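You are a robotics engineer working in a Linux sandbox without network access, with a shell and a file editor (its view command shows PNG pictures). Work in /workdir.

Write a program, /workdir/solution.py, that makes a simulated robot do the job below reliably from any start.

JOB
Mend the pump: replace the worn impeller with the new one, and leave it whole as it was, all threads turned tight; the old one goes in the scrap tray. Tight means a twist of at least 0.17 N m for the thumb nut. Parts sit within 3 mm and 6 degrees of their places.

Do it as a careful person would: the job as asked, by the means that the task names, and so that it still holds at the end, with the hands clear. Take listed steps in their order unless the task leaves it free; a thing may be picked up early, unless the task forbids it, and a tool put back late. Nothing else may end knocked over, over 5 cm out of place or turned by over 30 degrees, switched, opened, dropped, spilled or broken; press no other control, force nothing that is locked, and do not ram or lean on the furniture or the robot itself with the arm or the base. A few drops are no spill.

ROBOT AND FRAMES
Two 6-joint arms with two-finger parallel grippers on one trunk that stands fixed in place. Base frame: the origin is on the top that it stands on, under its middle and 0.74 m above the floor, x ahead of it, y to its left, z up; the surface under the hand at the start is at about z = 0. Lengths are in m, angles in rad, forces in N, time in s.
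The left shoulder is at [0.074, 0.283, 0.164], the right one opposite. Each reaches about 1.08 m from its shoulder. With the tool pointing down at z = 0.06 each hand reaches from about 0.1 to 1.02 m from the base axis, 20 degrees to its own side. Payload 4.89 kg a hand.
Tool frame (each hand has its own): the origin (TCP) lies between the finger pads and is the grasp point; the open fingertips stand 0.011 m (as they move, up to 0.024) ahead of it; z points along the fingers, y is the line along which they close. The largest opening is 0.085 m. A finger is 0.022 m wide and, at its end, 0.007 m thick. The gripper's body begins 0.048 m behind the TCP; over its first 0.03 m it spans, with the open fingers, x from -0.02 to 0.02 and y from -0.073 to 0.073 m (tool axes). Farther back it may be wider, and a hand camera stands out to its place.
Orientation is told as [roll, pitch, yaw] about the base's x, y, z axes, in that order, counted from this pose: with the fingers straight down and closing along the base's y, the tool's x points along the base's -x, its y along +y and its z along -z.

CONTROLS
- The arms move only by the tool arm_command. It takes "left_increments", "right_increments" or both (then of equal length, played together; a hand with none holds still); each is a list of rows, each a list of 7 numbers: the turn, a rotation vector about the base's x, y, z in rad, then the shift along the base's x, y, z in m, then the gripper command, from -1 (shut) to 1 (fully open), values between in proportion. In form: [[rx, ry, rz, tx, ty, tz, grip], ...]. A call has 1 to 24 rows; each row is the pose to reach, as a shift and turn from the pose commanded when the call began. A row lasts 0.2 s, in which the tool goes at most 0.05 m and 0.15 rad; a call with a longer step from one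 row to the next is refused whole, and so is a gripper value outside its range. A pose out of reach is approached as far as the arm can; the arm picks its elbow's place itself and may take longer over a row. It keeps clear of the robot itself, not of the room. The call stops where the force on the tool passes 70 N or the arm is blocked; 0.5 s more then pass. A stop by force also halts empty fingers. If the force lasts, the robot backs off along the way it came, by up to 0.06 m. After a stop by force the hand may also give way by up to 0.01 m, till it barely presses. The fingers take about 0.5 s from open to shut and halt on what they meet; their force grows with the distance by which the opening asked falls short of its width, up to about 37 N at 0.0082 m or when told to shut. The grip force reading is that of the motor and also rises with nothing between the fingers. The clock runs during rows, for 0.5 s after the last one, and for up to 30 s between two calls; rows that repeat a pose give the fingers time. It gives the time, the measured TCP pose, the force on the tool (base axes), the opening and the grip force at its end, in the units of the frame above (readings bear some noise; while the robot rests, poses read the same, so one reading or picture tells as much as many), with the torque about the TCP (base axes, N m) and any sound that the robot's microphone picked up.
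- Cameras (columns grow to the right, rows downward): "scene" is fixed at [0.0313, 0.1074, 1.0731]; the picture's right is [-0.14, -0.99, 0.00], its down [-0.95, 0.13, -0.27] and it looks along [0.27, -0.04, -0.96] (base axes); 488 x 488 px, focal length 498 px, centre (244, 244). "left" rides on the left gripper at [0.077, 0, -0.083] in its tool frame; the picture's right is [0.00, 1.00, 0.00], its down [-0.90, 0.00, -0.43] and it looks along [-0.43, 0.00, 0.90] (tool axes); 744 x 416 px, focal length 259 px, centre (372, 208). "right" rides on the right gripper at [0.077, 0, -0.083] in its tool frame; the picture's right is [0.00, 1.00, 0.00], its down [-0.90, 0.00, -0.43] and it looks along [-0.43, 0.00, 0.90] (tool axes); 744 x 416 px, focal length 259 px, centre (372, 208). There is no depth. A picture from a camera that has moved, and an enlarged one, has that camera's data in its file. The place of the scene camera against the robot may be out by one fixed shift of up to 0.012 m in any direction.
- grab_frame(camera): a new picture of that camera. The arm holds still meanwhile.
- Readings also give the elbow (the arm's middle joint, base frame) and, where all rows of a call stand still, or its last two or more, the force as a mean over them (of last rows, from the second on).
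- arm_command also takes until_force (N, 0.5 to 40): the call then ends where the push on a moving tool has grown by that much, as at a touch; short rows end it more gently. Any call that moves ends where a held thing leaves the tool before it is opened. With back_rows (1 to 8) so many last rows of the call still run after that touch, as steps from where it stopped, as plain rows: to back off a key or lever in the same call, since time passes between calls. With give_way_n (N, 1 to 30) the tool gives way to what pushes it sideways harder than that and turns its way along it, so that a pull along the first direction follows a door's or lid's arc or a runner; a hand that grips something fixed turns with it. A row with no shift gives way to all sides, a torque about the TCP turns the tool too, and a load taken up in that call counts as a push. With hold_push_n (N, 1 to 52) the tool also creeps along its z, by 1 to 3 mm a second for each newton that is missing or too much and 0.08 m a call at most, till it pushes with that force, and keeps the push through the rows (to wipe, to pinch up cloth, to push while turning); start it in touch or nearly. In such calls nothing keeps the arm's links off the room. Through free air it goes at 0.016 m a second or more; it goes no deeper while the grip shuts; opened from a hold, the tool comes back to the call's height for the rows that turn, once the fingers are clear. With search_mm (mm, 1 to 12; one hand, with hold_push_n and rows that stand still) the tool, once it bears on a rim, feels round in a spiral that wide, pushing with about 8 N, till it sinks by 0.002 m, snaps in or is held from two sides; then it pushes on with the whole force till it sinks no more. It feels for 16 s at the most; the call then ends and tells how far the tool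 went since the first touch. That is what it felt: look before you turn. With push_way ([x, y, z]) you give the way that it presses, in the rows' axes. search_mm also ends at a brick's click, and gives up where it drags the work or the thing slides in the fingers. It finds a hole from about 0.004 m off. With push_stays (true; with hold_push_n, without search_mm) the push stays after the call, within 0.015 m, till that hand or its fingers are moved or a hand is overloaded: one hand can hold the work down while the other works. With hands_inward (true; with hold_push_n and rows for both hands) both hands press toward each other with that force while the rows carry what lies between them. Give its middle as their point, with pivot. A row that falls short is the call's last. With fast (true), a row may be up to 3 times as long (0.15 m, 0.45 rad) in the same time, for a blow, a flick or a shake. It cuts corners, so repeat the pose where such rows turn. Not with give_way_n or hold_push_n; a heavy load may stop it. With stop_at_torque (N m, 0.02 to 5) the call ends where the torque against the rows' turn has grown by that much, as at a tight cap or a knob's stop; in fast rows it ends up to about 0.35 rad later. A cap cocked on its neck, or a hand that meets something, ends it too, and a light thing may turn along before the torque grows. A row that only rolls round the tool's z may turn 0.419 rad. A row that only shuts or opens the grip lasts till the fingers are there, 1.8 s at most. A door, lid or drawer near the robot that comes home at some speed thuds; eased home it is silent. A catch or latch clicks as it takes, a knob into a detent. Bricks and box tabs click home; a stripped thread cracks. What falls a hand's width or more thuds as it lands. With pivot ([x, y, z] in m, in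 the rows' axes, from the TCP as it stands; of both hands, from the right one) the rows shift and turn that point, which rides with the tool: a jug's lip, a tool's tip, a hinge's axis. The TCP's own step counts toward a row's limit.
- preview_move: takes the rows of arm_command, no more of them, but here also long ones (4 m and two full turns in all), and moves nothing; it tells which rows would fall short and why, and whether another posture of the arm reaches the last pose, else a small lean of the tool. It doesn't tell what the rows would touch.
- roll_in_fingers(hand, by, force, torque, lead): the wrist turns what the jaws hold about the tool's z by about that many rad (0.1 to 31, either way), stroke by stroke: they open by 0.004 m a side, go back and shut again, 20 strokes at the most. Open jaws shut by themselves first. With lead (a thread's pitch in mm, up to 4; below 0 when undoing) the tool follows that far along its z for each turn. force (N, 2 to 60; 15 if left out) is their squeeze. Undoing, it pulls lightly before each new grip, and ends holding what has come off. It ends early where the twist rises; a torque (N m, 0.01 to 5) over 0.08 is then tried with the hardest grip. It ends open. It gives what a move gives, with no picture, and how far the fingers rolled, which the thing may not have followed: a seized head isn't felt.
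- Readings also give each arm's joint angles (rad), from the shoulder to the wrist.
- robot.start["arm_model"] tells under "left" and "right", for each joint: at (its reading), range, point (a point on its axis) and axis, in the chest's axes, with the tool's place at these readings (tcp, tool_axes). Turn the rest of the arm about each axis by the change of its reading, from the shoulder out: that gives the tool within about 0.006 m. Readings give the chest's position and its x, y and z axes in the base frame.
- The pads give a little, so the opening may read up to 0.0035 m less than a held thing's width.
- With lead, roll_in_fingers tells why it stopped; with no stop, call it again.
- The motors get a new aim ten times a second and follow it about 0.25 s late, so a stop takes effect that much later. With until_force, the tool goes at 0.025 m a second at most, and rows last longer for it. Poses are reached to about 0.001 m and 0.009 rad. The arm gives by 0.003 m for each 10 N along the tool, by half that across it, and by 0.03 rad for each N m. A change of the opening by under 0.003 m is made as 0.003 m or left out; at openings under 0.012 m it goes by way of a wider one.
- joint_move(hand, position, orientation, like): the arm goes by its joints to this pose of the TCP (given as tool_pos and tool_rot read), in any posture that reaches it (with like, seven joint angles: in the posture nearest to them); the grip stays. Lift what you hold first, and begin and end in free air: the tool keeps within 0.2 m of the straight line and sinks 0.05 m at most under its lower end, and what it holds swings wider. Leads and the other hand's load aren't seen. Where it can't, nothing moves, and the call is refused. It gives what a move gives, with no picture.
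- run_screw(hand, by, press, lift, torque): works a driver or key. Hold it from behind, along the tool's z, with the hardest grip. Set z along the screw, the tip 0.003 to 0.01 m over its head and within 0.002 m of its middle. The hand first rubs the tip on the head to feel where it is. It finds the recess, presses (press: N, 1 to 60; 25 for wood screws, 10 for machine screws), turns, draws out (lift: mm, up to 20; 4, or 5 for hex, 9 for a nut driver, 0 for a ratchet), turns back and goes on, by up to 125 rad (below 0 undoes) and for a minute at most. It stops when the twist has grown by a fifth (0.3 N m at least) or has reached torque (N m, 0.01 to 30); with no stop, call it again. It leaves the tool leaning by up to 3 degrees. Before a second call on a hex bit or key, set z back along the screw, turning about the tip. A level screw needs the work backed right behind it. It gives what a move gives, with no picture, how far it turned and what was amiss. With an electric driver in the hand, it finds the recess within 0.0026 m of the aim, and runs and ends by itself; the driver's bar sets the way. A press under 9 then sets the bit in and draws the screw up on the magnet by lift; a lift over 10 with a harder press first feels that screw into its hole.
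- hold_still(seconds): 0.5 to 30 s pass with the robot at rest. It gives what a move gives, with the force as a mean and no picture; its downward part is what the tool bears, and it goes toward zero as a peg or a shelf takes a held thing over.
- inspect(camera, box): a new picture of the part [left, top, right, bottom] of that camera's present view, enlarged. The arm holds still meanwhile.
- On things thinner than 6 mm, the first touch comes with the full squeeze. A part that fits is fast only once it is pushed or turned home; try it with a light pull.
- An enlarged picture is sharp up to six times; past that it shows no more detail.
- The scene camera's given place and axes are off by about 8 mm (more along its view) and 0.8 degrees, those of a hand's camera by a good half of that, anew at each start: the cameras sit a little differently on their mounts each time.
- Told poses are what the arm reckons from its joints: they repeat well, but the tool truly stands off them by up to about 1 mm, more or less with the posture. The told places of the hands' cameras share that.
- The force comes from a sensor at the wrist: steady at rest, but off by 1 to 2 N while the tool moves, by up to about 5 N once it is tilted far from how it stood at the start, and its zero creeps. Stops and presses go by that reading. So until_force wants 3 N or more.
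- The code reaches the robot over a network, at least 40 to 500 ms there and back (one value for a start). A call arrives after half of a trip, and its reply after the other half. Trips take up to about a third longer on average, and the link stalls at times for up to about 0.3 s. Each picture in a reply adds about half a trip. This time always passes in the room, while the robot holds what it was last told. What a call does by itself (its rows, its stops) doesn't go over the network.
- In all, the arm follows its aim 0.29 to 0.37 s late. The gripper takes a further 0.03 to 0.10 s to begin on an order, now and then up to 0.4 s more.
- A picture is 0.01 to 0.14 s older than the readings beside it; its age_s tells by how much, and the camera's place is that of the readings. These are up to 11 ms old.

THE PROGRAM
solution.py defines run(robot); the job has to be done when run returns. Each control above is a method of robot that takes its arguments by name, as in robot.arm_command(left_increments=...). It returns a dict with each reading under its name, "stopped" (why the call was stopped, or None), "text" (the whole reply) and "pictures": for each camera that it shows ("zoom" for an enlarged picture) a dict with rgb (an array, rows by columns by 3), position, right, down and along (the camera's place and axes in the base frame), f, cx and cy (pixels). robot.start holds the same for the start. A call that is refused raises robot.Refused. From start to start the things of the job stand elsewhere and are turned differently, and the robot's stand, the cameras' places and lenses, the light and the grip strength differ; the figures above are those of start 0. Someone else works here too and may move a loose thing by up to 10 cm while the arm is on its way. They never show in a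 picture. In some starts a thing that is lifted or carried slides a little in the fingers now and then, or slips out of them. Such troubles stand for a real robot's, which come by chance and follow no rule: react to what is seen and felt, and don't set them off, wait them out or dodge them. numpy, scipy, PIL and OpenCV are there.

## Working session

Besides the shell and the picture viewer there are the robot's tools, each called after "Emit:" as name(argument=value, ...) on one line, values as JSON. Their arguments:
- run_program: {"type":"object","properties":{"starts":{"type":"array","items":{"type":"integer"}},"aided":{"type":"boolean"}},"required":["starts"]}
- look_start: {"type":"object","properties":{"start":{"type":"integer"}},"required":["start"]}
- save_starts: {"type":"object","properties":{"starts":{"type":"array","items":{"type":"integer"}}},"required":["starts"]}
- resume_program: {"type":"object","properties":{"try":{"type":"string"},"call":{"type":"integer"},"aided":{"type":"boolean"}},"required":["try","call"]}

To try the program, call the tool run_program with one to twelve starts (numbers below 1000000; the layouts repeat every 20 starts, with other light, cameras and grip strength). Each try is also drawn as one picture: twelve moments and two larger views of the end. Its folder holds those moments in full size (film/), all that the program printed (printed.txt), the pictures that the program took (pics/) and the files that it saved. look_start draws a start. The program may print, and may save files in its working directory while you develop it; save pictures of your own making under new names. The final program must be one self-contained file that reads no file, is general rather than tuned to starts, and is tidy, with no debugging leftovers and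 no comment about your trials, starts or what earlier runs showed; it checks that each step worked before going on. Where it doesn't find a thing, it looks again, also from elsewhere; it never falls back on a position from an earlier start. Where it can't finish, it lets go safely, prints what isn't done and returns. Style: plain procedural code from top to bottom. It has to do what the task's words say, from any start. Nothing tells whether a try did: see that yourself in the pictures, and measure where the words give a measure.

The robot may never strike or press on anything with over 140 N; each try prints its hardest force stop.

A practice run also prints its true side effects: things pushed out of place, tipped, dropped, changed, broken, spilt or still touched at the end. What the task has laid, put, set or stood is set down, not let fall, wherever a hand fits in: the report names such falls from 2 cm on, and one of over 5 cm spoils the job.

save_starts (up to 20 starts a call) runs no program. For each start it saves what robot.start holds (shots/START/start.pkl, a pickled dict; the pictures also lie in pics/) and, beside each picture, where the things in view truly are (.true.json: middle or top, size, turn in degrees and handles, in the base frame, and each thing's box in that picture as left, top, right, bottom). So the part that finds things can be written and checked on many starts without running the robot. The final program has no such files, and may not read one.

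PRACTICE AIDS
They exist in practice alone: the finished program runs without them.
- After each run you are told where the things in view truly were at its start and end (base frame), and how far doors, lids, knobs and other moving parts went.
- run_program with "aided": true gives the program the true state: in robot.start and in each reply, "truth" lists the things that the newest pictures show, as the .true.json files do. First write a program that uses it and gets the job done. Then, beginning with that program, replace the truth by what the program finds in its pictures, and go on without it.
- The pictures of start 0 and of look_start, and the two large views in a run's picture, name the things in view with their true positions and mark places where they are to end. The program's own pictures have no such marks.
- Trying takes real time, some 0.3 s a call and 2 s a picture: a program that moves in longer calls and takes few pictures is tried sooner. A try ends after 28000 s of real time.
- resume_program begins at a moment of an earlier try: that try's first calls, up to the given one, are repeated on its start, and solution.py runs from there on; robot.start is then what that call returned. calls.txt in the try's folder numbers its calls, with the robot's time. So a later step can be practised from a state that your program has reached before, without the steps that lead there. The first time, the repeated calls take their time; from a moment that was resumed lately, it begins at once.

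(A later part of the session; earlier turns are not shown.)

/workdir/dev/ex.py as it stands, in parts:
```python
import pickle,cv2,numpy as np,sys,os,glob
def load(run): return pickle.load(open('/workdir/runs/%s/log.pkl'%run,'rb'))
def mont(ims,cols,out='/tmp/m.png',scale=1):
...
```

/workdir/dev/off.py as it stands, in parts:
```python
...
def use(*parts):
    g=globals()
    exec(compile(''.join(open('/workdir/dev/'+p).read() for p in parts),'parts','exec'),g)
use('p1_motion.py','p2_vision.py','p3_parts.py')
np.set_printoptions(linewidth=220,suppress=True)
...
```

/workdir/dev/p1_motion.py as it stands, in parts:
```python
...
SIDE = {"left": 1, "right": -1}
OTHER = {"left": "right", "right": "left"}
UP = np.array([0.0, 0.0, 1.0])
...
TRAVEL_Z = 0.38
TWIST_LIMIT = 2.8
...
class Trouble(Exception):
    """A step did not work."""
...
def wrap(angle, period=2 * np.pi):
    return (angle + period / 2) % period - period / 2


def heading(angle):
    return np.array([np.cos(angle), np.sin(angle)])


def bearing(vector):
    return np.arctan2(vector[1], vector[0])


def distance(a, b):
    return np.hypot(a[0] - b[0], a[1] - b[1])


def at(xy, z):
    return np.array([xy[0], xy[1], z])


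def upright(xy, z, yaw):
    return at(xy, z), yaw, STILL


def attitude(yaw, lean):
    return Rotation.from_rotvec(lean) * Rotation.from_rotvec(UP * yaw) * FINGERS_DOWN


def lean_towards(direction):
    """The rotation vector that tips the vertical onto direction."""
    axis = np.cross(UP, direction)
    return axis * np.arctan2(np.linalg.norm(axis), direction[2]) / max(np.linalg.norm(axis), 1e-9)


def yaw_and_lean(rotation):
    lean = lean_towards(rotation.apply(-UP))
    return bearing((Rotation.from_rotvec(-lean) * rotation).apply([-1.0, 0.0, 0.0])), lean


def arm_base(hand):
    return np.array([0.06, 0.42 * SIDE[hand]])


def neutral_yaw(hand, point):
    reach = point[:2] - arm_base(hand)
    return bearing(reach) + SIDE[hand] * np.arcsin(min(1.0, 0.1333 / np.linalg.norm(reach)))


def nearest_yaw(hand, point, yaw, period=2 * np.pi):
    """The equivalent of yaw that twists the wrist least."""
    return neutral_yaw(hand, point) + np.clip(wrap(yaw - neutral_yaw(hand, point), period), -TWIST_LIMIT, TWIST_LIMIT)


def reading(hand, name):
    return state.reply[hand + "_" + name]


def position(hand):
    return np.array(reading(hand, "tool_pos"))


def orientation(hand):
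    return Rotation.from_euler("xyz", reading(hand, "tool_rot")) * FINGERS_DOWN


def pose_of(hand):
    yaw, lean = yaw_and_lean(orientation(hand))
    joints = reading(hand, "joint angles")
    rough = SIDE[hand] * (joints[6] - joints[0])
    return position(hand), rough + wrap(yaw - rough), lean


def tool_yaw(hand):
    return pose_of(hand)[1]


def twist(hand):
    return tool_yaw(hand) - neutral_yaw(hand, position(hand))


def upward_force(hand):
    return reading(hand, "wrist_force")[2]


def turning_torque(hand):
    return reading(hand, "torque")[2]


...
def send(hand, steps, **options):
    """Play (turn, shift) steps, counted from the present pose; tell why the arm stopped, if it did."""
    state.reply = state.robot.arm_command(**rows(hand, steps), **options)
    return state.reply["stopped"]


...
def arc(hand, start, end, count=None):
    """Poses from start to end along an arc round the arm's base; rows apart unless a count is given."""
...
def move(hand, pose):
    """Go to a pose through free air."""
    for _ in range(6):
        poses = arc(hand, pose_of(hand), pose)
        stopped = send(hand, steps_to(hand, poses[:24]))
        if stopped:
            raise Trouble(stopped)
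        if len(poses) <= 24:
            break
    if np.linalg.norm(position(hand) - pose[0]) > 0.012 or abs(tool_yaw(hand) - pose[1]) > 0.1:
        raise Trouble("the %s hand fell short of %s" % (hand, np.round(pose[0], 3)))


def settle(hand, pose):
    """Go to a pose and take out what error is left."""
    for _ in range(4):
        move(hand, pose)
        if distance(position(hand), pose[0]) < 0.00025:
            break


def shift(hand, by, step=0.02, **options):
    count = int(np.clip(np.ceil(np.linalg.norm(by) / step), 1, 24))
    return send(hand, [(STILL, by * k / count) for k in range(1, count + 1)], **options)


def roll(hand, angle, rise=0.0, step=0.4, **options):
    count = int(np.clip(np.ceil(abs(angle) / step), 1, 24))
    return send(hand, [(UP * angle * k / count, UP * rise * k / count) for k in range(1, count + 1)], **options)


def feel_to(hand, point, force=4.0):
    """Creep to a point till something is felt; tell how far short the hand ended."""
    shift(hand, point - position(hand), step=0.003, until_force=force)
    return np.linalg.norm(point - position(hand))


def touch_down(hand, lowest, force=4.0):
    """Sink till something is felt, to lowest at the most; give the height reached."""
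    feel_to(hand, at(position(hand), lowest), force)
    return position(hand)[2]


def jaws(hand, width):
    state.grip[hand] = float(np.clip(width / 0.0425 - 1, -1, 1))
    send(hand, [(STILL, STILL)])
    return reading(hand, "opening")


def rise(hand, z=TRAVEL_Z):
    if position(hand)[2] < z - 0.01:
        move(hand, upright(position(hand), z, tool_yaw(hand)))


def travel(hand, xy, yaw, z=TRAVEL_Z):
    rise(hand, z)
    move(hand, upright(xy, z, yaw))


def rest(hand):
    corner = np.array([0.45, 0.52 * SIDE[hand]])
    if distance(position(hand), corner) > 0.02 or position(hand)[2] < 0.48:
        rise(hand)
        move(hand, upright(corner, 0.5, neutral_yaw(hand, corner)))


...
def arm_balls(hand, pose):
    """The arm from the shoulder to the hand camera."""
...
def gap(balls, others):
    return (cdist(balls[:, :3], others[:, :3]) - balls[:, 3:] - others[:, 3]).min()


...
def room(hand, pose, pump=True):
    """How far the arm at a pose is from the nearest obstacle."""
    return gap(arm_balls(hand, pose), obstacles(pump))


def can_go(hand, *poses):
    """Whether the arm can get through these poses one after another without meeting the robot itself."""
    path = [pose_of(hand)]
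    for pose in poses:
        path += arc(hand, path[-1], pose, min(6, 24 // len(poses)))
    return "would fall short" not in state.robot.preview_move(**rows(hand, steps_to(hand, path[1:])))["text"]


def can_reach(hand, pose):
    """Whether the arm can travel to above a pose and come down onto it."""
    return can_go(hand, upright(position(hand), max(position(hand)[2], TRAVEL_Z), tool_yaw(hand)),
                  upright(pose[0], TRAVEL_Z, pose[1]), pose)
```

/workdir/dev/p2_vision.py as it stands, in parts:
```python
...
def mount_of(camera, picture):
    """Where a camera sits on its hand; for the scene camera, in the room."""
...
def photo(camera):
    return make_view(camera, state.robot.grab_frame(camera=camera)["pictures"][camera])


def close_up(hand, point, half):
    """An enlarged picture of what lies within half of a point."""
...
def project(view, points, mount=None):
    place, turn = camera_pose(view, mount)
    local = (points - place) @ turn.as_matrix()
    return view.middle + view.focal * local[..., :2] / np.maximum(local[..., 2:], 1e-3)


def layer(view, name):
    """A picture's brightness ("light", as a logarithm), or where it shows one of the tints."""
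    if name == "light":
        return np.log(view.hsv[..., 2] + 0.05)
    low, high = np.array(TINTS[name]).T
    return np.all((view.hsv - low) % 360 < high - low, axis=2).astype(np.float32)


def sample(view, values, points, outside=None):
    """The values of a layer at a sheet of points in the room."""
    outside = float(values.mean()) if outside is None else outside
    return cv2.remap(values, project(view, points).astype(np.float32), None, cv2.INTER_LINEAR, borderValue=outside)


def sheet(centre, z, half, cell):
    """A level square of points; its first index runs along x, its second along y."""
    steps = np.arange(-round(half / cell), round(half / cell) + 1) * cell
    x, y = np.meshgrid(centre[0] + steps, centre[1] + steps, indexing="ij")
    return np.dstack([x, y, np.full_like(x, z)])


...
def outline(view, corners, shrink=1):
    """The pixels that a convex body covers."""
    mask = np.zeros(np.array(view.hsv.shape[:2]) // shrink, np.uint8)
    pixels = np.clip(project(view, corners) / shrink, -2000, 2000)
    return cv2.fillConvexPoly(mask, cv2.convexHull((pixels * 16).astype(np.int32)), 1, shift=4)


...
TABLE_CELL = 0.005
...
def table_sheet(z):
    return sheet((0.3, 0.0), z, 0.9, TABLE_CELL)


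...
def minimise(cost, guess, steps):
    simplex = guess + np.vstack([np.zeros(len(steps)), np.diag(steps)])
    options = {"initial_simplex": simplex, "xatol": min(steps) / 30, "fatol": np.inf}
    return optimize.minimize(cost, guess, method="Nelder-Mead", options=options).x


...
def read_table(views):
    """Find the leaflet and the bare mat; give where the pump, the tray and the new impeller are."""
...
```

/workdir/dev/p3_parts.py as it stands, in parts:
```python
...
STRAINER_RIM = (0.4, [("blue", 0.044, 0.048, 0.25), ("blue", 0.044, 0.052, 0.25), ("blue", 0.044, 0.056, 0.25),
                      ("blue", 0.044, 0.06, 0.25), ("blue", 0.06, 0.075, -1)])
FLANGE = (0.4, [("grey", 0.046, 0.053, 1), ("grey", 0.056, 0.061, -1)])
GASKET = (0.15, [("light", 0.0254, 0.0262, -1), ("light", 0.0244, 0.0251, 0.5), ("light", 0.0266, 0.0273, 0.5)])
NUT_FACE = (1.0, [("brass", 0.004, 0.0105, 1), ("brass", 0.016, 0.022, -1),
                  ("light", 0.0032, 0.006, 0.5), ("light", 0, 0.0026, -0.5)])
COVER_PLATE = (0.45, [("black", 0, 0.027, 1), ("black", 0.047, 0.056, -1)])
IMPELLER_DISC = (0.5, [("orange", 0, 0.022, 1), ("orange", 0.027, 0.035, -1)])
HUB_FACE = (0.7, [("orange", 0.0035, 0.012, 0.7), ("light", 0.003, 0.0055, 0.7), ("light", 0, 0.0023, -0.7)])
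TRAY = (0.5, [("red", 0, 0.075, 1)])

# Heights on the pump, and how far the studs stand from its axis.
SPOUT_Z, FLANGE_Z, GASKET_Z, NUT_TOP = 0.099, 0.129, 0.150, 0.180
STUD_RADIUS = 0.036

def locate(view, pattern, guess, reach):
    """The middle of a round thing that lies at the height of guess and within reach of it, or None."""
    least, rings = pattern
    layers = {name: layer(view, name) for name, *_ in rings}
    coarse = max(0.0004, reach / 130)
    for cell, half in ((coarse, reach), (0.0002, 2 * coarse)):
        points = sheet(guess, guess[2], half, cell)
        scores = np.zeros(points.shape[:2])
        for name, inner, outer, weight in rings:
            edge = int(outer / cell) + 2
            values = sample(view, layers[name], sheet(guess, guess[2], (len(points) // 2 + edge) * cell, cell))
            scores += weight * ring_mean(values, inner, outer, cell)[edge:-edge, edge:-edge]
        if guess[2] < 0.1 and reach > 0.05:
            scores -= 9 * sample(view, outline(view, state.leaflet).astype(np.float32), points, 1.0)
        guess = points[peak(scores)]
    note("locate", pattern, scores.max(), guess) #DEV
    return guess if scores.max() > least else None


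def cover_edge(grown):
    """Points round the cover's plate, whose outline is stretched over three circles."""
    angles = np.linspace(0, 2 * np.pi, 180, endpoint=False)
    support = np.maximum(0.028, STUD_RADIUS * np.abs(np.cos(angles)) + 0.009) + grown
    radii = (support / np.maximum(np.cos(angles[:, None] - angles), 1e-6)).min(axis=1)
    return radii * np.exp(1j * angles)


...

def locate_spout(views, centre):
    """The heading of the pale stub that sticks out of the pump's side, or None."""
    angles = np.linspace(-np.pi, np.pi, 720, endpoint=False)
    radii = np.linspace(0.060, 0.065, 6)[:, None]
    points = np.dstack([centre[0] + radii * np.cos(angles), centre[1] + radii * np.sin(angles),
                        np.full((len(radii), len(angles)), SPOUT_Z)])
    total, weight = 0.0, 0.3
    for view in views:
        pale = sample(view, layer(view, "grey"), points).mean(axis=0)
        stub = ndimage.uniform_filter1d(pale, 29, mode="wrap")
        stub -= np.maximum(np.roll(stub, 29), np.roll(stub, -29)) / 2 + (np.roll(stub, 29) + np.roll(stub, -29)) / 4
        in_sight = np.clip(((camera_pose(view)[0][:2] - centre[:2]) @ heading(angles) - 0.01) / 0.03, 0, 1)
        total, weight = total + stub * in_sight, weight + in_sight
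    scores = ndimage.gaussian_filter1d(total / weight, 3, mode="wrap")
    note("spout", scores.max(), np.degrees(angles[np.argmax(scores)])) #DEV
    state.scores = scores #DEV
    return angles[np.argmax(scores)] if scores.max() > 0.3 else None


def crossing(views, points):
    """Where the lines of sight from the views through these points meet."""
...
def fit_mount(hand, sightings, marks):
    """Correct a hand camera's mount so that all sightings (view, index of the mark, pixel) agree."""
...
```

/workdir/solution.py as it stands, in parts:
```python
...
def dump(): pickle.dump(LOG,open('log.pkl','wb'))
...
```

```bash
cd /workdir/dev; python3 - <<'E'
import re
s=open('p1_motion.py').read()
s=s.replace('''    """Go to a pose through free air."""
    for _ in range(6):
''','''    """Go to a pose through free air."""
    if np.linalg.norm(position(hand) - pose[0]) < 0.002 and abs(pose[1] - tool_yaw(hand)) > 0.3:
        roll(hand, pose[1] - tool_yaw(hand))
    for _ in range(6):
''')
s=s.replace('''    """Play (turn, shift) steps, counted from the present pose; tell why the arm stopped, if it did."""''','''    """Play (turn, shift) steps, counted from the pose last commanded; tell why the arm stopped, if it did."""''')
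open('p1_motion.py','w').write(s)

s=open('p3_parts.py').read()
s=s.replace('''TRAY = (0.5, [("red", 0, 0.075, 1)])
''','''TRAY = (0.5, [("red", 0, 0.075, 1)])
BARE_MAT = (0.93, [("mat", 0, 0.055, 1)])
''')
s=s.replace('''SPOUT_Z, FLANGE_Z, GASKET_Z, NUT_TOP = 0.099, 0.129, 0.150, 0.180''','''SPOUT_Z, FLANGE_Z, GASKET_Z, COVER_Z, NUT_TOP, RIM_Z = 0.099, 0.129, 0.150, 0.152, 0.180, 0.185''')
s=s.replace('''        if guess[2] < 0.1 and reach > 0.05:
            scores -= 9 * sample(view, outline(view, state.leaflet).astype(np.float32), points, 1.0)
''','''        if guess[2] < 0.1 and reach > 0.05:
            scores -= 9 * sample(view, outline(view, state.leaflet).astype(np.float32), points, 1.0)
        for other in others:
            scores -= 9 * (np.linalg.norm(points[..., :2] - other, axis=2) < 0.025)
''').replace("def locate(view, pattern, guess, reach):","def locate(view, pattern, guess, reach, others=()):")
a=s.index('def cover_edge'); b=s.index('def locate_spout')
s=s[:a]+'''# Each reader takes a view and a guess; it gives a thing's middle and the heading of its axis, or None.

def round_reader(pattern, reach):
    def read(view, guess):
        middle = locate(view, pattern, guess, reach)
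        return None if middle is None else (middle, 0.0)
    return read


def read_nuts(view, guess):
    """The point midway between the two nuts on the pump."""
    first = locate(view, NUT_FACE, guess, STUD_RADIUS + 0.012)
    second = None if first is None else locate(view, NUT_FACE, 2 * guess - first, 0.025, [first[:2]])
    if second is None or abs(distance(first, second) - 2 * STUD_RADIUS) > 0.009:
        return None
    return (first + second) / 2, bearing(first - second)


def read_chamber(view, guess):
    """The gasket of the open pump, and the studs, whose threads glitter."""
    middle = locate(view, GASKET, guess, 0.008)
    if middle is None:
        return None
    light = layer(view, "light")
    glitter = np.abs(light - cv2.GaussianBlur(light, (0, 0), view.focal / 250))
    angles = np.linspace(0, 2 * np.pi, 1440, endpoint=False)
    points = np.linspace(0.004, 0.014, 20)[:, None, None] * UP + middle + STUD_RADIUS * np.c_[heading(angles).T, 0 * angles]
    scores = ndimage.gaussian_filter1d(sample(view, glitter, points).mean(axis=0), 12, mode="wrap")
    scores = scores[:720] * scores[720:]
    note("studs", np.degrees(angles[np.argmax(scores)]), scores.max() / np.median(scores)) #DEV
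    return middle, angles[np.argmax(scores)]


def cover_edge(grown):
    """Points round the cover's plate, whose outline is stretched over three circles."""
    angles = np.linspace(0, 2 * np.pi, 180, endpoint=False)
    support = np.maximum(0.028, STUD_RADIUS * np.abs(np.cos(angles)) + 0.009) + grown
    radii = (support / np.maximum(np.cos(angles[:, None] - angles), 1e-6)).min(axis=1)
    return radii * np.exp(1j * angles)


def read_cover(view, guess):
    """The cover's plate, from the step to black round its edge."""
    cell, half = 0.0003, 0.066
    black = cv2.GaussianBlur(sample(view, layer(view, "black"), sheet(guess, guess[2], half, cell)), (0, 0), 3)
    edges = np.array([cover_edge(-0.001), cover_edge(0.001)])

    def misfit(fit):
        points = (edges * np.exp(1j * fit[2]) + complex(fit[0] + half, fit[1] + half)) / cell
        inside, outside = ndimage.map_coordinates(black, [points.real, points.imag], order=1, mode="nearest")
        return (outside - inside).mean()

    guesses = [at(xy, yaw) for xy in sheet((0, 0), 0.0, 0.014, 0.002).reshape(-1, 3) for yaw in np.arange(30) * np.pi / 30]
    fit = minimise(misfit, min(guesses, key=misfit), [0.001, 0.001, 0.03])
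    note("cover", -misfit(fit), guess + at(fit, 0.0), np.degrees(fit[2])) #DEV
    return (guess + at(fit, 0.0), fit[2]) if misfit(fit) < -0.25 else None


'''+s[b:]
s=s.replace('    state.scores = scores #DEV\n','')
open('p3_parts.py','w').write(s)
E
cat > p4_handling.py <<'E'
# ---------------------------------------------------------------- looking for things
# A part's heights count from its foot: face is the level that is looked for, hold that of the TCP when it is
# gripped, and seat that of the foot on the pump. Its heading is the pump's while it sits there.

def make_part(name, pattern, read, size, face, hold, width, seat):
    return SimpleNamespace(**locals(), xy=None, foot=seat, heading=0.0, in_hand=0.0)


def survey():
    """Look over the table, from more places if need be, till the pump, the tray and the new impeller are found."""
    for hand in SIDE:
        rise(hand, 0.5)
    for hand in sorted(SIDE, key=lambda hand: -position(hand)[1] * SIDE[hand]):
        rest(hand)
    views = []
    for x, y in ((0.42, 0.2), (0.62, 0.1), (0.25, 0.2)):
        for hand in SIDE:
            spot = np.array([x, y * SIDE[hand]])
            for turn in (-2.1, 0.0, 2.1):
                pose = upright(spot, 0.52, neutral_yaw(hand, spot) + turn)
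                if can_go(hand, pose):
                    move(hand, pose)
                    views.append(photo(hand))
            rest(hand)
        views.append(photo("scene"))
        places = read_table(views)
        if all(place is not None for place in places):
            return places
    raise Trouble("the pump, the tray or the new impeller was not found")


def stand_off(hand):
    """How far the hand keeps beside what it looks at, to see past its load."""
    return 0.0 if state.load[hand] is None else 0.09


def find(hand, guess, yaw, pattern, size, reach=0.13, others=()):
    """Look from high above for a thing that may have been moved, from other sides too; give its xy, or None."""
    rest(OTHER[hand])
    for turn in (0.0, 2.1, -2.1, 1.05, -1.05):
        look = nearest_yaw(hand, guess, yaw + turn)
        pose = upright(guess[:2] + stand_off(hand) * heading(look), TRAVEL_Z, look)
        if can_reach(hand, pose):
            travel(hand, pose[0], look)
            for near in sorted({0.02, reach}):
                middle = locate(close_up(hand, guess, size + near), pattern, guess, near, others)
                if middle is not None and np.abs(middle - guess).max() < near - 0.002:
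                    return middle[:2]
    return None


def is_free(hand, pose):
    """Whether the hand can swing from where it is to a pose without coming near anything."""
    return min(room(hand, way) for way in arc(hand, pose_of(hand), pose, 10)) > 0.005 and can_go(hand, pose)


def pinpoint(hand, guess, z, yaw, read, size):
    """Look at a thing from opposite sides; give where the lines of sight cross and its heading, or None."""
    views, sightings = [], []
    for count, eighths in enumerate((0, 4, 2, 6, 1, 5, 3, 7)):
        look = nearest_yaw(hand, guess, yaw + eighths * np.pi / 4)
        pose = upright(guess[:2] + 0.8 * stand_off(hand) * heading(look), z, look)
        if is_free(hand, pose):
            move(hand, pose)
            view = close_up(hand, guess, size + 0.01)
            sighting = read(view, guess)
            if sighting is not None:
                views.append(view)
                sightings.append(sighting)
        if count % 2 and len(views) >= 2:
            points, axes = zip(*sightings)
            note("pinpoint", crossing(views, points), np.degrees(axes)) #DEV
            return crossing(views, points), np.angle(np.exp(2j * np.array(axes)).sum()) / 2
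    return None


def find_pump(hand, yaw):
    pattern, z = (STRAINER_RIM, RIM_Z) if state.pump.closed else (FLANGE, FLANGE_Z)
    for _ in range(4):
        before = state.pump.xy
        found = find(hand, at(before, z), yaw, pattern, 0.075)
        if found is None:
            break
        state.pump.xy = found
        if distance(before, found) < 0.02:
            return
    raise Trouble("the pump was not found")


def measure_pump(hand, read, level, z, yaw):
    """Find the pump, then its middle and heading exactly, by what lies on it at that level."""
    for _ in range(3):
        find_pump(hand, yaw)
        found = pinpoint(hand, at(state.pump.xy, level), z, yaw, read, 0.052)
        if found is not None and abs(found[0][2] - level) < 0.003:
            state.pump.xy = found[0][:2]
            state.pump.heading += wrap(found[1] - state.pump.heading, np.pi)
            note("pump", state.pump.xy, np.degrees(state.pump.heading)) #DEV
            return
    raise Trouble("the pump could not be measured")


def stud(side):
    return state.pump.xy + side * STUD_RADIUS * heading(state.pump.heading)


def views_from(hand, stations):
    """Pictures of the pump from stations given as (twist, step ahead, step aside, height)."""
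    views = []
    for turn, ahead, aside, z in stations:
        yaw = neutral_yaw(hand, state.pump.xy) + turn
        pose = upright(state.pump.xy + ahead * heading(yaw) + aside * heading(yaw + np.pi / 2), z, yaw)
        if is_free(hand, pose):
            move(hand, pose)
            views.append(photo(hand))
    return views


def inspect_pump(hand):
    """Measure the closed pump from all round: its middle, and its heading by the spout."""
    jaws(hand, 0.085)
    for start in (-2.36, -2.7, -2.0):
        find_pump(hand, neutral_yaw(hand, state.pump.xy) + start)
        guess = at(state.pump.xy, RIM_Z)
        views = views_from(hand, [(start + k * np.pi / 2, 0, 0, 0.26) for k in range(4)])
        points = [locate(view, STRAINER_RIM, guess, 0.025) for view in views]
        if len(points) == 4 and all(point is not None for point in points):
            middle, = fit_mount(hand, [(view, 0, project(view, point)) for view, point in zip(views, points)], [guess])
            spout = locate_spout(views, middle)
            if spout is not None:
                state.pump.xy, state.pump.heading = middle[:2], spout - np.pi / 2
                note("pump", state.pump.xy, np.degrees(state.pump.heading)) #DEV
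                return
    raise Trouble("the pump's spout was not found")


def calibrate(hand):
    """Correct a hand's camera on the two nuts, whose height is known."""
    stations = [(-2.4, 0, 0, 0.28), (-1.2, -0.04, 0.03, 0.28), (0, 0, -0.04, 0.28), (1.2, 0.04, 0, 0.28),
                (2.4, 0, 0, 0.225), (0.8, 0.03, 0.03, 0.225), (-0.8, 0, 0, 0.225), (-2.4, 0.03, -0.03, 0.225)]
    jaws(hand, 0.085)
    for _ in range(3):
        find_pump(hand, neutral_yaw(hand, state.pump.xy) + stations[0][0])
        guess, sightings, marks = at(state.pump.xy, NUT_TOP), [], []
        for view in views_from(hand, stations):
            found = read_nuts(view, guess)
            if found is not None:
                state.pump.heading += wrap(found[1] - state.pump.heading, np.pi)
                marks = [locate(view, NUT_FACE, found[0] + at(stud(side) - state.pump.xy, 0.0), 0.008) for side in (1, -1)]
                sightings += [(view, k, project(view, mark)) for k, mark in enumerate(marks) if mark is not None]
        if len(sightings) >= 10:
            first, second = fit_mount(hand, sightings, [at(stud(side), NUT_TOP) for side in (1, -1)])
            if abs(distance(first, second) - 2 * STUD_RADIUS) < 0.0015:
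                state.pump.xy, state.pump.heading = (first + second)[:2] / 2, bearing(first - second)
                note("pump", state.pump.xy, np.degrees(state.pump.heading)) #DEV
                return
    raise Trouble("the nuts were not found")


# ---------------------------------------------------------------- taking and putting

def hands_by_reach(xy):
    return sorted(SIDE, key=lambda hand: abs(distance(xy, arm_base(hand)) - 0.5))


def choose_grip(point, yaw, period):
    """A hand, and a yaw a whole number of periods from the given one, for coming down onto a point."""
    for margin in (0.025, 0.005):
        for hand in hands_by_reach(point):
            neutral = neutral_yaw(hand, point)
            turns = wrap(yaw + np.arange(0, 2 * np.pi - 0.01, period) - neutral)
            for turn in sorted(turns[np.abs(turns) <= TWIST_LIMIT], key=lambda turn: abs(abs(turn) - np.pi / 2)):
                pose = upright(point, point[2], neutral + turn)
                if room(hand, pose) > margin:
                    rest(OTHER[hand])
                    if can_reach(hand, pose):
                        return hand, pose[1]
    raise Trouble("no hand can reach %s" % np.round(point, 3))


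def holds(hand, part):
    return abs(reading(hand, "opening") - part.width) < 0.003


def grip(hand, part, pose):
    """Come in along the tool's axis and shut the jaws on a part; tell whether they have it."""
    point, yaw, lean = pose
    jaws(hand, part.width + 0.013)
    settle(hand, (point - 0.03 * attitude(yaw, lean).apply(UP), yaw, lean))
    if feel_to(hand, point) > 0.003:
        return False
    settle(hand, pose)
    jaws(hand, 0.0)
    note("grip", part.name, position(hand), reading(hand, "opening")) #DEV
    return holds(hand, part)


def lift(hand, part):
    """Draw a gripped part up gently; tell whether it came."""
    part.in_hand = part.heading - tool_yaw(hand)
    if feel_to(hand, position(hand) + 0.025 * UP, 10) > 0.004 or not holds(hand, part):
        return False
    state.load[hand] = part
    state.aside = [other for other in state.aside if other is not part]
    return True


def let_go(hand, part):
    """Open the jaws on a part that stands by itself, and draw back."""
    part.xy, part.heading = position(hand)[:2], tool_yaw(hand) + part.in_hand
    jaws(hand, part.width + 0.013)
    state.load[hand] = None
    shift(hand, -0.045 * orientation(hand).apply(UP))


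def grip_pose(hand, part, yaw):
    """The pose in which to grip a part that lies on the table, or None."""
    z = part.foot + part.hold + 0.045
    found = pinpoint(hand, at(part.xy, part.foot + part.face), z, yaw, part.read, part.size)
    if found is None:
        return None
    face, axis = found
    part.xy = face[:2]
    if part.name == "cover":
        part.heading += wrap(axis - part.heading, np.pi)
        yaw = nearest_yaw(hand, face, yaw + wrap(axis - yaw, np.pi))
    if part.name != "new impeller":
        return upright(face, part.foot + part.hold, yaw)
    disc = pinpoint(hand, at(face, face[2] - 0.02), z, tool_yaw(hand), round_reader(IMPELLER_DISC, 0.018), 0.04)
    if disc is None:
        return None
    tilt = (face - disc[0])[:2] / 0.02
    note("tilt", face, disc[0], tilt) #DEV
    if np.linalg.norm(tilt) < 0.12:
        return upright(face, face[2] + part.hold - part.face, yaw)
    axis = at(tilt, 1.0) / np.linalg.norm(at(tilt, 1.0))
    return face + (part.hold - part.face) * axis, yaw, lean_towards(axis)


def pick_up(part):
    """Find a part on the table and take it; give the hand that holds it and whether it lay level."""
    period = np.pi if part.name == "cover" else np.pi / 4
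    for _ in range(6):
        before = part.xy
        hand, yaw = choose_grip(at(before, part.foot + part.hold), part.heading - part.in_hand, period)
        jaws(hand, 0.085)
        others = [other.xy for other in state.aside if other is not part]
        found = find(hand, at(before, part.foot + min(part.face, part.size)), yaw, part.pattern, part.size, others=others)
        if found is None:
            break
        part.xy = found
        pose = grip_pose(hand, part, yaw) if distance(before, found) < 0.02 else None
        if pose is not None:
            if grip(hand, part, pose) and lift(hand, part):
                return hand, not pose[2].any()
            let_go(hand, part)
    raise Trouble("the %s could not be picked up" % part.name)


def free_spots(hand, part):
    """Places on the bare mat where a part can stand and be taken again, the handiest first."""
    spots = table_sheet(0.0)[::4, ::4, :2].reshape(-1, 2)
    clear = ndimage.distance_transform_edt(state.bare)[::4, ::4].ravel() * TABLE_CELL
    reach = np.linalg.norm(spots - arm_base(hand), axis=1)
    from_pump = np.linalg.norm(spots - state.pump.xy, axis=1)
    fit = (clear > 0.08) & (reach > 0.3) & (reach < 0.65) & (from_pump > 0.19)
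    for other in state.aside + [state.tray]:
        fit &= np.linalg.norm(spots - other.xy, axis=1) > (0.2 if "strainer" in (part.name, other.name) else 0.13)
    return spots[fit][np.argsort((from_pump + 0.5 * np.abs(reach - 0.45))[fit])]


def set_down(hand, part, xy, yaw, floor):
    """Lower a part till it touches what lies at about the height floor, and let it go."""
    travel(hand, xy, yaw)
    move(hand, upright(xy, floor + part.hold + 0.02, yaw))
    if touch_down(hand, floor + part.hold - 0.012) < floor + part.hold - 0.01:
        raise Trouble("the %s met no ground" % part.name)
    note("down", part.name, position(hand)) #DEV
    part.foot = floor
    let_go(hand, part)
    state.aside.append(part)


def put_aside(hand, part):
    refused = []
    for xy in free_spots(hand, part):
        if len(refused) > 8:
            break
        poses = [upright(xy, part.hold, neutral_yaw(hand, xy) + turn) for turn in np.linspace(-2.4, 2.4, 7)]
        if any(distance(xy, other) < 0.08 for other in refused) or min(room(hand, pose) for pose in poses) < 0.03:
            continue
        yaw = nearest_yaw(hand, xy, tool_yaw(hand), np.pi)
        if can_reach(hand, upright(xy, part.hold, yaw)):
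            travel(hand, xy + stand_off(hand) * heading(yaw), yaw)
            if locate(photo(hand), BARE_MAT, at(xy, 0.0), 0.002) is not None:
                return set_down(hand, part, xy, yaw, 0.0)
        refused.append(xy)
    raise Trouble("there is no room for the %s" % part.name)


E
cat > p5_job.py <<'E'
# ---------------------------------------------------------------- the strainer

def pinch_poses(hand):
    """Poses for holding the pump down by its spout, leaning out from under the flange; the plainest first."""
    spout = state.pump.heading + np.pi / 2
    out = at(heading(spout), 0.0)
    for swing in (0.0, 0.35, -0.35, 0.7, -0.7):
        for tip in (0.5, 0.3):
            turn = Rotation.from_rotvec(out * swing) * attitude(spout + np.pi, np.cross(UP, out) * tip)
            point = at(state.pump.xy, SPOUT_Z) + 0.057 * out - 0.013 * turn.apply(UP)
            yaw, lean = yaw_and_lean(turn)
            neutral = neutral_yaw(hand, point - 0.242 * turn.apply(UP))
            yield point, neutral + wrap(yaw - neutral), lean


def drawn_back(pose, by):
    return pose[0] - by * attitude(*pose[1:]).apply(UP), pose[1], pose[2]


def pinch_path(hand, pose):
    start = drawn_back(pose, 0.16)
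    return upright(start[0], TRAVEL_Z, nearest_yaw(hand, start[0], pose[1])), start, drawn_back(pose, 0.03)


def plan_pull(strainer):
    """Which hand pulls the strainer, in what pose, and the pose in which the other hand holds the pump."""
    spout = state.pump.heading + np.pi / 2
    plans = []
    for hand in SIDE:
        holder = OTHER[hand]
        pull = upright(state.pump.xy, strainer.seat + strainer.hold, 0.0)
        pull = upright(pull[0], pull[0][2], neutral_yaw(hand, pull[0]) + np.clip(wrap(spout - neutral_yaw(hand, pull[0])), -2.4, 2.4))
        for rank, pinch in enumerate(pinch_poses(holder)):
            ways = [pinch, drawn_back(pinch, 0.08), drawn_back(pinch, 0.16)]
            space = min(min(room(holder, way, pump=False), gap(arm_balls(holder, way), arm_balls(hand, pull))) for way in ways)
            strain = abs(wrap(spout + np.pi - neutral_yaw(holder, state.pump.xy)))
            plans.append((0.001 * rank + 0.003 * strain - min(space, 0.02), hand, pull, pinch))
    for _, hand, pull, pinch in sorted(plans, key=lambda plan: plan[0])[:10]:
        rest(hand)
        if can_go(OTHER[hand], *pinch_path(OTHER[hand], pinch), pinch):
            note("plan", _, hand, pull, pinch) #DEV
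            return hand, pull, pinch
    raise Trouble("the pump cannot be held down")


def hold_pump(hand, pose):
    jaws(hand, 0.035)
    for way in pinch_path(hand, pose):
        move(hand, way)
    short = feel_to(hand, pose[0], 5)
    note("pinch", short, position(hand)) #DEV
    return short < 0.006 and 0.009 < jaws(hand, 0.0) < 0.019


def free_pump(hand):
    jaws(hand, 0.035)
    shift(hand, -0.2 * orientation(hand).apply(UP), step=0.04)
    rest(hand)


def pull_off(hand):
    """Pull harder step by step till the snap lets go."""
    for _ in range(28):
        shift(hand, 0.0015 * UP)
        note("pull", position(hand)[2], upward_force(hand), state.reply.get("heard")) #DEV
        if upward_force(hand) < -50:
            break
        if state.reply.get("heard"):
            return True
    return False


def remove_strainer(strainer):
    hand = hands_by_reach(state.pump.xy)[0]
    for _ in range(5):
        inspect_pump(hand)
        looker, (hand, pull, pinch) = hand, plan_pull(strainer)
        if hand != looker:
            continue
        strainer.heading = state.pump.heading
        find_pump(hand, pull[1])
        if distance(state.pump.xy, pull[0]) > 0.006:
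            continue
        state.pump.xy = pull[0][:2]
        jaws(hand, 0.05)
        settle(hand, drawn_back(pull, 0.03))
        done = False
        if feel_to(hand, pull[0]) < 0.003:
            if hold_pump(OTHER[hand], pinch):
                jaws(hand, 0.0)
                done = holds(hand, strainer) and pull_off(hand) and lift(hand, strainer)
            free_pump(OTHER[hand])
        if done:
            state.pump.closed = False
            return put_aside(hand, strainer)
        let_go(hand, strainer)
    raise Trouble("the strainer did not come off")


def snap_on(hand, strainer):
    """Press the strainer home and try it with a light pull."""
    home = strainer.seat + strainer.hold
    if touch_down(hand, home - 0.004) > home + 0.006:
        return False
    for _ in range(24):
        shift(hand, -0.0015 * UP)
        note("press", position(hand)[2], upward_force(hand), state.reply.get("heard")) #DEV
        if state.reply.get("heard") or upward_force(hand) > 50:
            break
    unload(hand)
    return not comes_away(hand)


def fit_strainer(strainer):
    for _ in range(4):
        hand, _ = pick_up(strainer)
        yaw = nearest_yaw(hand, state.pump.xy, state.pump.heading + np.pi / 2, np.pi)
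        measure_pump(hand, read_nuts, NUT_TOP, 0.3, yaw)
        yaw = nearest_yaw(hand, state.pump.xy, state.pump.heading - strainer.in_hand)
        move(hand, upright(state.pump.xy, 0.3, yaw))
        settle(hand, upright(state.pump.xy, 0.275, yaw))
        if snap_on(hand, strainer):
            state.pump.closed = True
            return let_go(hand, strainer)
        put_aside(hand, strainer)
    raise Trouble("the strainer did not snap on")


# ---------------------------------------------------------------- the thumb nuts
# The thread is some 40 rad long. With these strokes a nut leaves it in mid-stroke, while it is held.

STROKE = 5.2
FAST_STROKES = 7
LEAD = 0.001 / (2 * np.pi)
TIGHT = 0.27


def unload(hand):
    """Ease off till the hand neither presses nor pulls."""
    for _ in range(6):
        if abs(upward_force(hand)) < 2.5:
            break
        shift(hand, upward_force(hand) / 3000 * UP)


def comes_away(hand):
    """Try what is held with a light pull; if it stays fast, go back."""
    before = upward_force(hand)
    shift(hand, 0.003 * UP)
    note("try", before, upward_force(hand), position(hand)[2]) #DEV
    if before - upward_force(hand) < 2.5:
        return True
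    shift(hand, -0.003 * UP)
    return False


def spin(hand, angle, step=0.4):
    """Turn a nut along its thread; tell whether it grew stiff on the way."""
    stopped = roll(hand, angle, angle * LEAD, step, stop_at_torque=0.08)
    note("spin", angle, position(hand), reading(hand, "wrist_force"), turning_torque(hand), reading(hand, "opening"), (stopped or "")[:60]) #DEV
    return stopped is not None


def regrip(hand, nut, turn):
    """Let go of a nut on its stud, see where it is while the wrist winds to that twist, and grip it again."""
    jaws(hand, nut.width + 0.013)
    found = pinpoint(hand, at(nut.xy, nut.foot + nut.face), position(hand)[2], tool_yaw(hand), nut.read, nut.size)
    if found is None:
        raise Trouble("a nut was lost from sight")
    nut.xy, nut.foot = found[0][:2], found[0][2] - nut.face
    yaw = neutral_yaw(hand, nut.xy) + turn
    move(hand, upright(position(hand), position(hand)[2], yaw))
    settle(hand, upright(nut.xy, nut.foot + nut.hold, yaw))
    jaws(hand, 0.0)
    if not holds(hand, nut):
        raise Trouble("a nut was missed")


def unscrew(hand, nut):
    """Turn a nut off its stud. Pressing on it keeps the pump from turning along while it is tight."""
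    for stroke in range(FAST_STROKES + 5):
        regrip(hand, nut, -STROKE / 2)
        if stroke == 0:
            shift(hand, -0.012 * UP, step=0.003)
            roll(hand, 0.6, step=0.03)
            shift(hand, 0.012 * UP, step=0.003)
        if stroke < FAST_STROKES:
            spin(hand, STROKE / 2 - twist(hand))
            continue
        for _ in range(8):
            spin(hand, STROKE / 8, step=0.1)
            if comes_away(hand):
                return lift(hand, nut)
    return False


def remove_nut(nut, side):
    hand = hands_by_reach(state.pump.xy)[0]
    jaws(hand, 0.085)
    yaw = neutral_yaw(hand, state.pump.xy) + STROKE / 2
    measure_pump(hand, read_cover, COVER_Z, 0.23, yaw)
    nut.xy = stud(side)
    move(hand, upright(nut.xy, 0.225, tool_yaw(hand)))
    if not unscrew(hand, nut):
        raise Trouble("a nut did not come off")
    put_aside(hand, nut)


def start_thread(hand, nut, side):
    """Set a nut on its stud and give it a first turn; tell whether the thread has taken it."""
    yaw = neutral_yaw(hand, stud(side)) + STROKE / 2
    move(hand, upright(stud(side), 0.24, yaw))
    settle(hand, upright(stud(side), 0.213, yaw))
    z = touch_down(hand, 0.196)
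    note("stud", position(hand)) #DEV
    if z > 0.208:
        return False
    for _ in range(3):
        spin(hand, -STROKE / 3, step=0.15)
    if comes_away(hand):
        return False
    nut.xy, nut.foot = stud(side), nut.seat + 0.005
    state.load[hand] = None
    return True


def tighten(hand):
    """Press on the nut, so that the pump stays, and turn it till the torque is reached."""
    shift(hand, -0.012 * UP, step=0.003)
    torques = []
    while len(torques) < 36 and (len(torques) < 3 or np.mean(torques[-3:]) < TIGHT):
        roll(hand, -0.04)
        torques.append(turning_torque(hand))
    note("tight", torques, upward_force(hand)) #DEV
    shift(hand, 0.012 * UP, step=0.003)
    return np.mean(torques[-3:]) >= TIGHT


def screw_down(hand, nut):
    for stroke in range(1, FAST_STROKES + 5):
        regrip(hand, nut, STROKE / 2)
        if stroke < FAST_STROKES - 1:
            stiff = spin(hand, -STROKE)
        else:
            stiff = any(spin(hand, -STROKE / 2, step=0.11) for _ in range(2))
        if stiff:
            regrip(hand, nut, 0.5)
            if nut.foot < nut.seat + 0.0015 and tighten(hand):
                return True
    return False


def fit_nut(nut, side):
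    for _ in range(4):
        hand, _ = pick_up(nut)
        measure_pump(hand, read_cover, COVER_Z, 0.24, neutral_yaw(hand, state.pump.xy) - 1.0)
        if start_thread(hand, nut, side):
            tight = screw_down(hand, nut)
            let_go(hand, nut)
            if not tight:
                raise Trouble("a nut did not turn tight")
            return
        put_aside(hand, nut)
    raise Trouble("a nut did not take the thread")


# ---------------------------------------------------------------- the cover and the impellers

def take_from_pump(hand, part, read, level):
    """Lift out a part that sits loose on the pump's axis; the jaws close across the line of the studs."""
    for _ in range(3):
        jaws(hand, 0.085)
        measure_pump(hand, read, level, 0.22, nearest_yaw(hand, state.pump.xy, state.pump.heading, np.pi))
        part.heading = state.pump.heading
        yaw = nearest_yaw(hand, state.pump.xy, state.pump.heading, np.pi)
        if grip(hand, part, upright(state.pump.xy, part.seat + part.hold, yaw)) and lift(hand, part):
            return
        let_go(hand, part)
    raise Trouble("the %s did not come out" % part.name)


def remove_cover(cover):
    hand = hands_by_reach(state.pump.xy)[0]
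    take_from_pump(hand, cover, read_cover, COVER_Z)
    put_aside(hand, cover)


def scrap_impeller(worn):
    hand, yaw = choose_grip(at(state.tray.xy, worn.hold), 0.0, np.pi / 4)
    take_from_pump(hand, worn, read_chamber, GASKET_Z)
    for _ in range(3):
        before = state.tray.xy
        found = find(hand, at(before, 0.008), yaw, TRAY, 0.09)
        if found is None:
            break
        state.tray.xy = found
        if distance(before, found) < 0.02:
            return set_down(hand, worn, found, nearest_yaw(hand, found, yaw), 0.004)
    raise Trouble("the tray was not found")


def lower_into_place(hand, part, yaw):
    """Feel a part down onto its seat, trying a little to each side; tell whether it got there."""
    home = part.seat + part.hold
    move(hand, upright(state.pump.xy, position(hand)[2], yaw))
    offsets = [np.zeros(2)] + [radius * heading(k * np.pi / 3 + 500 * radius) for radius in (0.0007, 0.0014) for k in range(6)]
    for offset in offsets:
        settle(hand, upright(state.pump.xy + offset, home + 0.024, yaw))
        z = touch_down(hand, home - 0.003)
        note("lower", part.name, offset, position(hand), reading(hand, "wrist_force")) #DEV
        if z < home + 0.0025:
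            return True
        shift(hand, (home + 0.024 - z) * UP)
    return False


def fit_loose_part(part):
    """Put the new impeller or the cover on the open pump."""
    for _ in range(5):
        hand, level = pick_up(part)
        if level:
            measure_pump(hand, read_chamber, GASKET_Z, 0.2 + part.hold,
                         nearest_yaw(hand, state.pump.xy, state.pump.heading + np.pi / 2, np.pi))
            yaw = nearest_yaw(hand, state.pump.xy, state.pump.heading - part.in_hand)
            if abs(wrap(state.pump.heading - part.in_hand - yaw)) > 0.001:
                yaw = nearest_yaw(hand, state.pump.xy, state.pump.heading - part.in_hand, np.pi)
            if lower_into_place(hand, part, yaw):
                part.foot = part.seat
                return let_go(hand, part)
        put_aside(hand, part)
    raise Trouble("the %s did not go into its place" % part.name)


# ---------------------------------------------------------------- the job

def begin(robot):
    state.robot, state.reply = robot, robot.start
    state.grip, state.load, state.aside = dict.fromkeys(SIDE, 1.0), dict.fromkeys(SIDE), []
    state.mount = {camera: mount_of(camera, picture) for camera, picture in robot.start["pictures"].items()}
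    state.gain = dict.fromkeys(state.mount, np.ones(3, np.float32))


def find_things(new):
    pump, tray, new.xy = survey()
    new.foot = 0.009
    state.pump = SimpleNamespace(xy=pump, heading=0.0, closed=True)
    state.tray = SimpleNamespace(name="tray", xy=tray)
    state.aside.append(new)


def calibrate_cameras():
    for hand in hands_by_reach(state.pump.xy)[::-1]:
        calibrate(hand)


def clear_hands():
    for hand in sorted(SIDE, key=lambda hand: position(hand)[2]):
        rest(hand)


def run(robot):
    begin(robot)
    strainer = make_part("strainer", STRAINER_RIM, round_reader(STRAINER_RIM, 0.02), 0.075, 0.054, 0.083, 0.0295, 0.131)
    cover = make_part("cover", COVER_PLATE, read_cover, 0.056, 0.002, 0.030, 0.028, 0.150)
    nuts = [make_part("nut", NUT_FACE, round_reader(NUT_FACE, 0.008), 0.026, 0.026, 0.040, 0.0225, 0.154) for _ in range(2)]
    worn, new = [make_part(name, IMPELLER_DISC, round_reader(HUB_FACE, 0.02), 0.035, 0.024, 0.039, 0.014, 0.137)
                 for name in ("worn impeller", "new impeller")]
    steps = [("find the things", find_things, new),
             ("take off the strainer", remove_strainer, strainer),
             ("measure the pump", calibrate_cameras),
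             ("undo the first nut", remove_nut, nuts[0], 1),
             ("undo the second nut", remove_nut, nuts[1], -1),
             ("lift off the cover", remove_cover, cover),
             ("put the worn impeller in the scrap tray", scrap_impeller, worn),
             ("fit the new impeller", fit_loose_part, new),
             ("put the cover back", fit_loose_part, cover),
             ("tighten the second nut", fit_nut, nuts[1], -1),
             ("tighten the first nut", fit_nut, nuts[0], 1),
             ("snap the strainer on", fit_strainer, strainer),
             ("clear the hands", clear_hands)]
    steps = resume(steps, locals()) #DEV
    for count, (_, step, *things) in enumerate(steps):
        stage(steps, count) #DEV
        try:
            step(*things)
        except (Trouble, robot.Refused) as trouble:
            traceback.print_exc(file=sys.stdout) #DEV
            print("Stopped: %s. Not done: %s." % (trouble, "; ".join(name for name, *_ in steps[count:])))
            return
    print("The pump is mended.")
E
cat > p9_dev.py <<'E'


import pickle, sys, traceback, base64, copy
np.set_printoptions(precision=4, suppress=True, linewidth=250)
DEV = SimpleNamespace(calls=0, pics=[], notes=[], stages={}, truth={}, last={}, parts=None)
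RESUME = None
STOP = None
NAMES = {id(v): k for k, v in list(globals().items()) if isinstance(v, tuple) and k.isupper()}


def fmt(a):
    if isinstance(a, (float, np.floating)): return "%.4g" % a
    if isinstance(a, tuple) and id(a) in NAMES: return NAMES[id(a)]
    if isinstance(a, (tuple, list)): return "(" + " ".join(map(fmt, a)) + ")"
    return str(a)


def note(*a):
    print("%4d %6.1f" % (DEV.calls, state.reply["time_s"]), *map(fmt, a))


class Spy:
    def __init__(self, robot):
        self.r, self.start, self.Refused = robot, robot.start, robot.Refused

    def __getattr__(self, name):
        def call(**kw):
            DEV.calls += 1
            reply = getattr(self.r, name)(**kw)
            if name in ("grab_frame", "inspect"):
                DEV.pics.append(dict(call=DEV.calls, camera=kw["camera"], zoom=name == "inspect", truth=reply.get("truth"),
                                     where=[f.name for f in traceback.extract_stack()[:-1]][-6:],
                                     read={k: v for k, v in state.reply.items() if k not in ("pictures", "text", "truth")},
                                     mount=state.mount[kw["camera"]], gain=state.gain[kw["camera"]]))
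                seen = {}
                for x in reply.get("truth") or []:
                    seen.setdefault(x["name"], []).append((x.get("centre", x.get("top")), x.get("yaw"), x.get("tilt")))
                for k, v in seen.items():
                    old = DEV.last.setdefault(k, [])
                    for w in v:
                        if w not in old[-2:]:
                            old.append(w); note("      TRUE", k, *w)
            elif name == "preview_move":
                if "would fall short" in reply["text"]: note("preview", reply["text"][:170])
            else:
                if reply.get("heard"): note("HEARD", reply["heard"])
                if reply["stopped"] and "as much as was asked" not in reply["stopped"]: note("STOPPED", reply["stopped"][:200])
            return reply
        return call


def plain(x):
    return {k: v for k, v in vars(x).items() if k not in ("read", "pattern")}


def stage(steps, count):
    note("=====", steps[count][0])
    DEV.stages[steps[count][0]] = (DEV.calls, pickle.dumps(dict(
        state={k: v for k, v in vars(state).items() if k not in ("robot", "reply", "aside", "load", "scores")},
        parts=[plain(p) for p in DEV.parts], aside=[[q is p for q in DEV.parts].index(True) for p in state.aside])))
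    if STOP and steps[count][0].startswith(STOP): raise SystemExit


def resume(steps, names):
    DEV.parts = [names["strainer"], names["cover"], *names["nuts"], names["worn"], names["new"]]
    if RESUME is None: return steps
    name, DEV.calls, blob = RESUME
    saved = pickle.loads(base64.b64decode(blob))
    vars(state).update(saved["state"])
    for p, v in zip(DEV.parts, saved["parts"]): vars(p).update(v)
    state.aside = [DEV.parts[k] for k in saved["aside"]]
    return steps[[s[0] for s in steps].index(name):]


plain_run = run


def run(robot):
    try:
        plain_run(Spy(robot))
    except SystemExit:
        pass
    finally:
        pickle.dump(dict(pics=DEV.pics, stages=DEV.stages), open("log.pkl", "wb"))
        print("END", DEV.calls, state.reply["time_s"])
E
cat > build.py <<'E'
import sys,pickle,base64,re
P=['p1_motion.py','p2_vision.py','p3_parts.py','p4_handling.py','p5_job.py']
s=''.join(open('/workdir/dev/'+p).read().rstrip('\n')+'\n\n\n' for p in P).rstrip('\n')+'\n'
a=dict(x.split('=',1) for x in sys.argv[1:] if '=' in x)
if 'final' in sys.argv:
    s=''.join(l for l in s.splitlines(True) if not l.rstrip().endswith('#DEV'))
else:
    s+=open('/workdir/dev/p9_dev.py').read()
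    if 'stop' in a: s=s.replace('STOP = None','STOP = %r'%a['stop'])
    if 'resume' in a:
        st=pickle.load(open('/workdir/runs/%s/log.pkl'%a['resume'],'rb'))['stages']
        k=[k for k in st if k.startswith(a['at'])][0]
        s=s.replace('RESUME = None','RESUME = %r'%((k,st[k][0],base64.b64encode(st[k][1]).decode()),)); print('resume call',st[k][0])
    if 'extra' in a: s+=open('/workdir/dev/'+a['extra']).read()
open('/workdir/solution.py','w').write(s); compile(s,'solution.py','exec'); print(len(s.splitlines()),'lines')
E
python3 build.py; python3 -m pyflakes ../solution.py 2>&1 | head
```

```text
1388 lines
python3.13: No module named pyflakes
```

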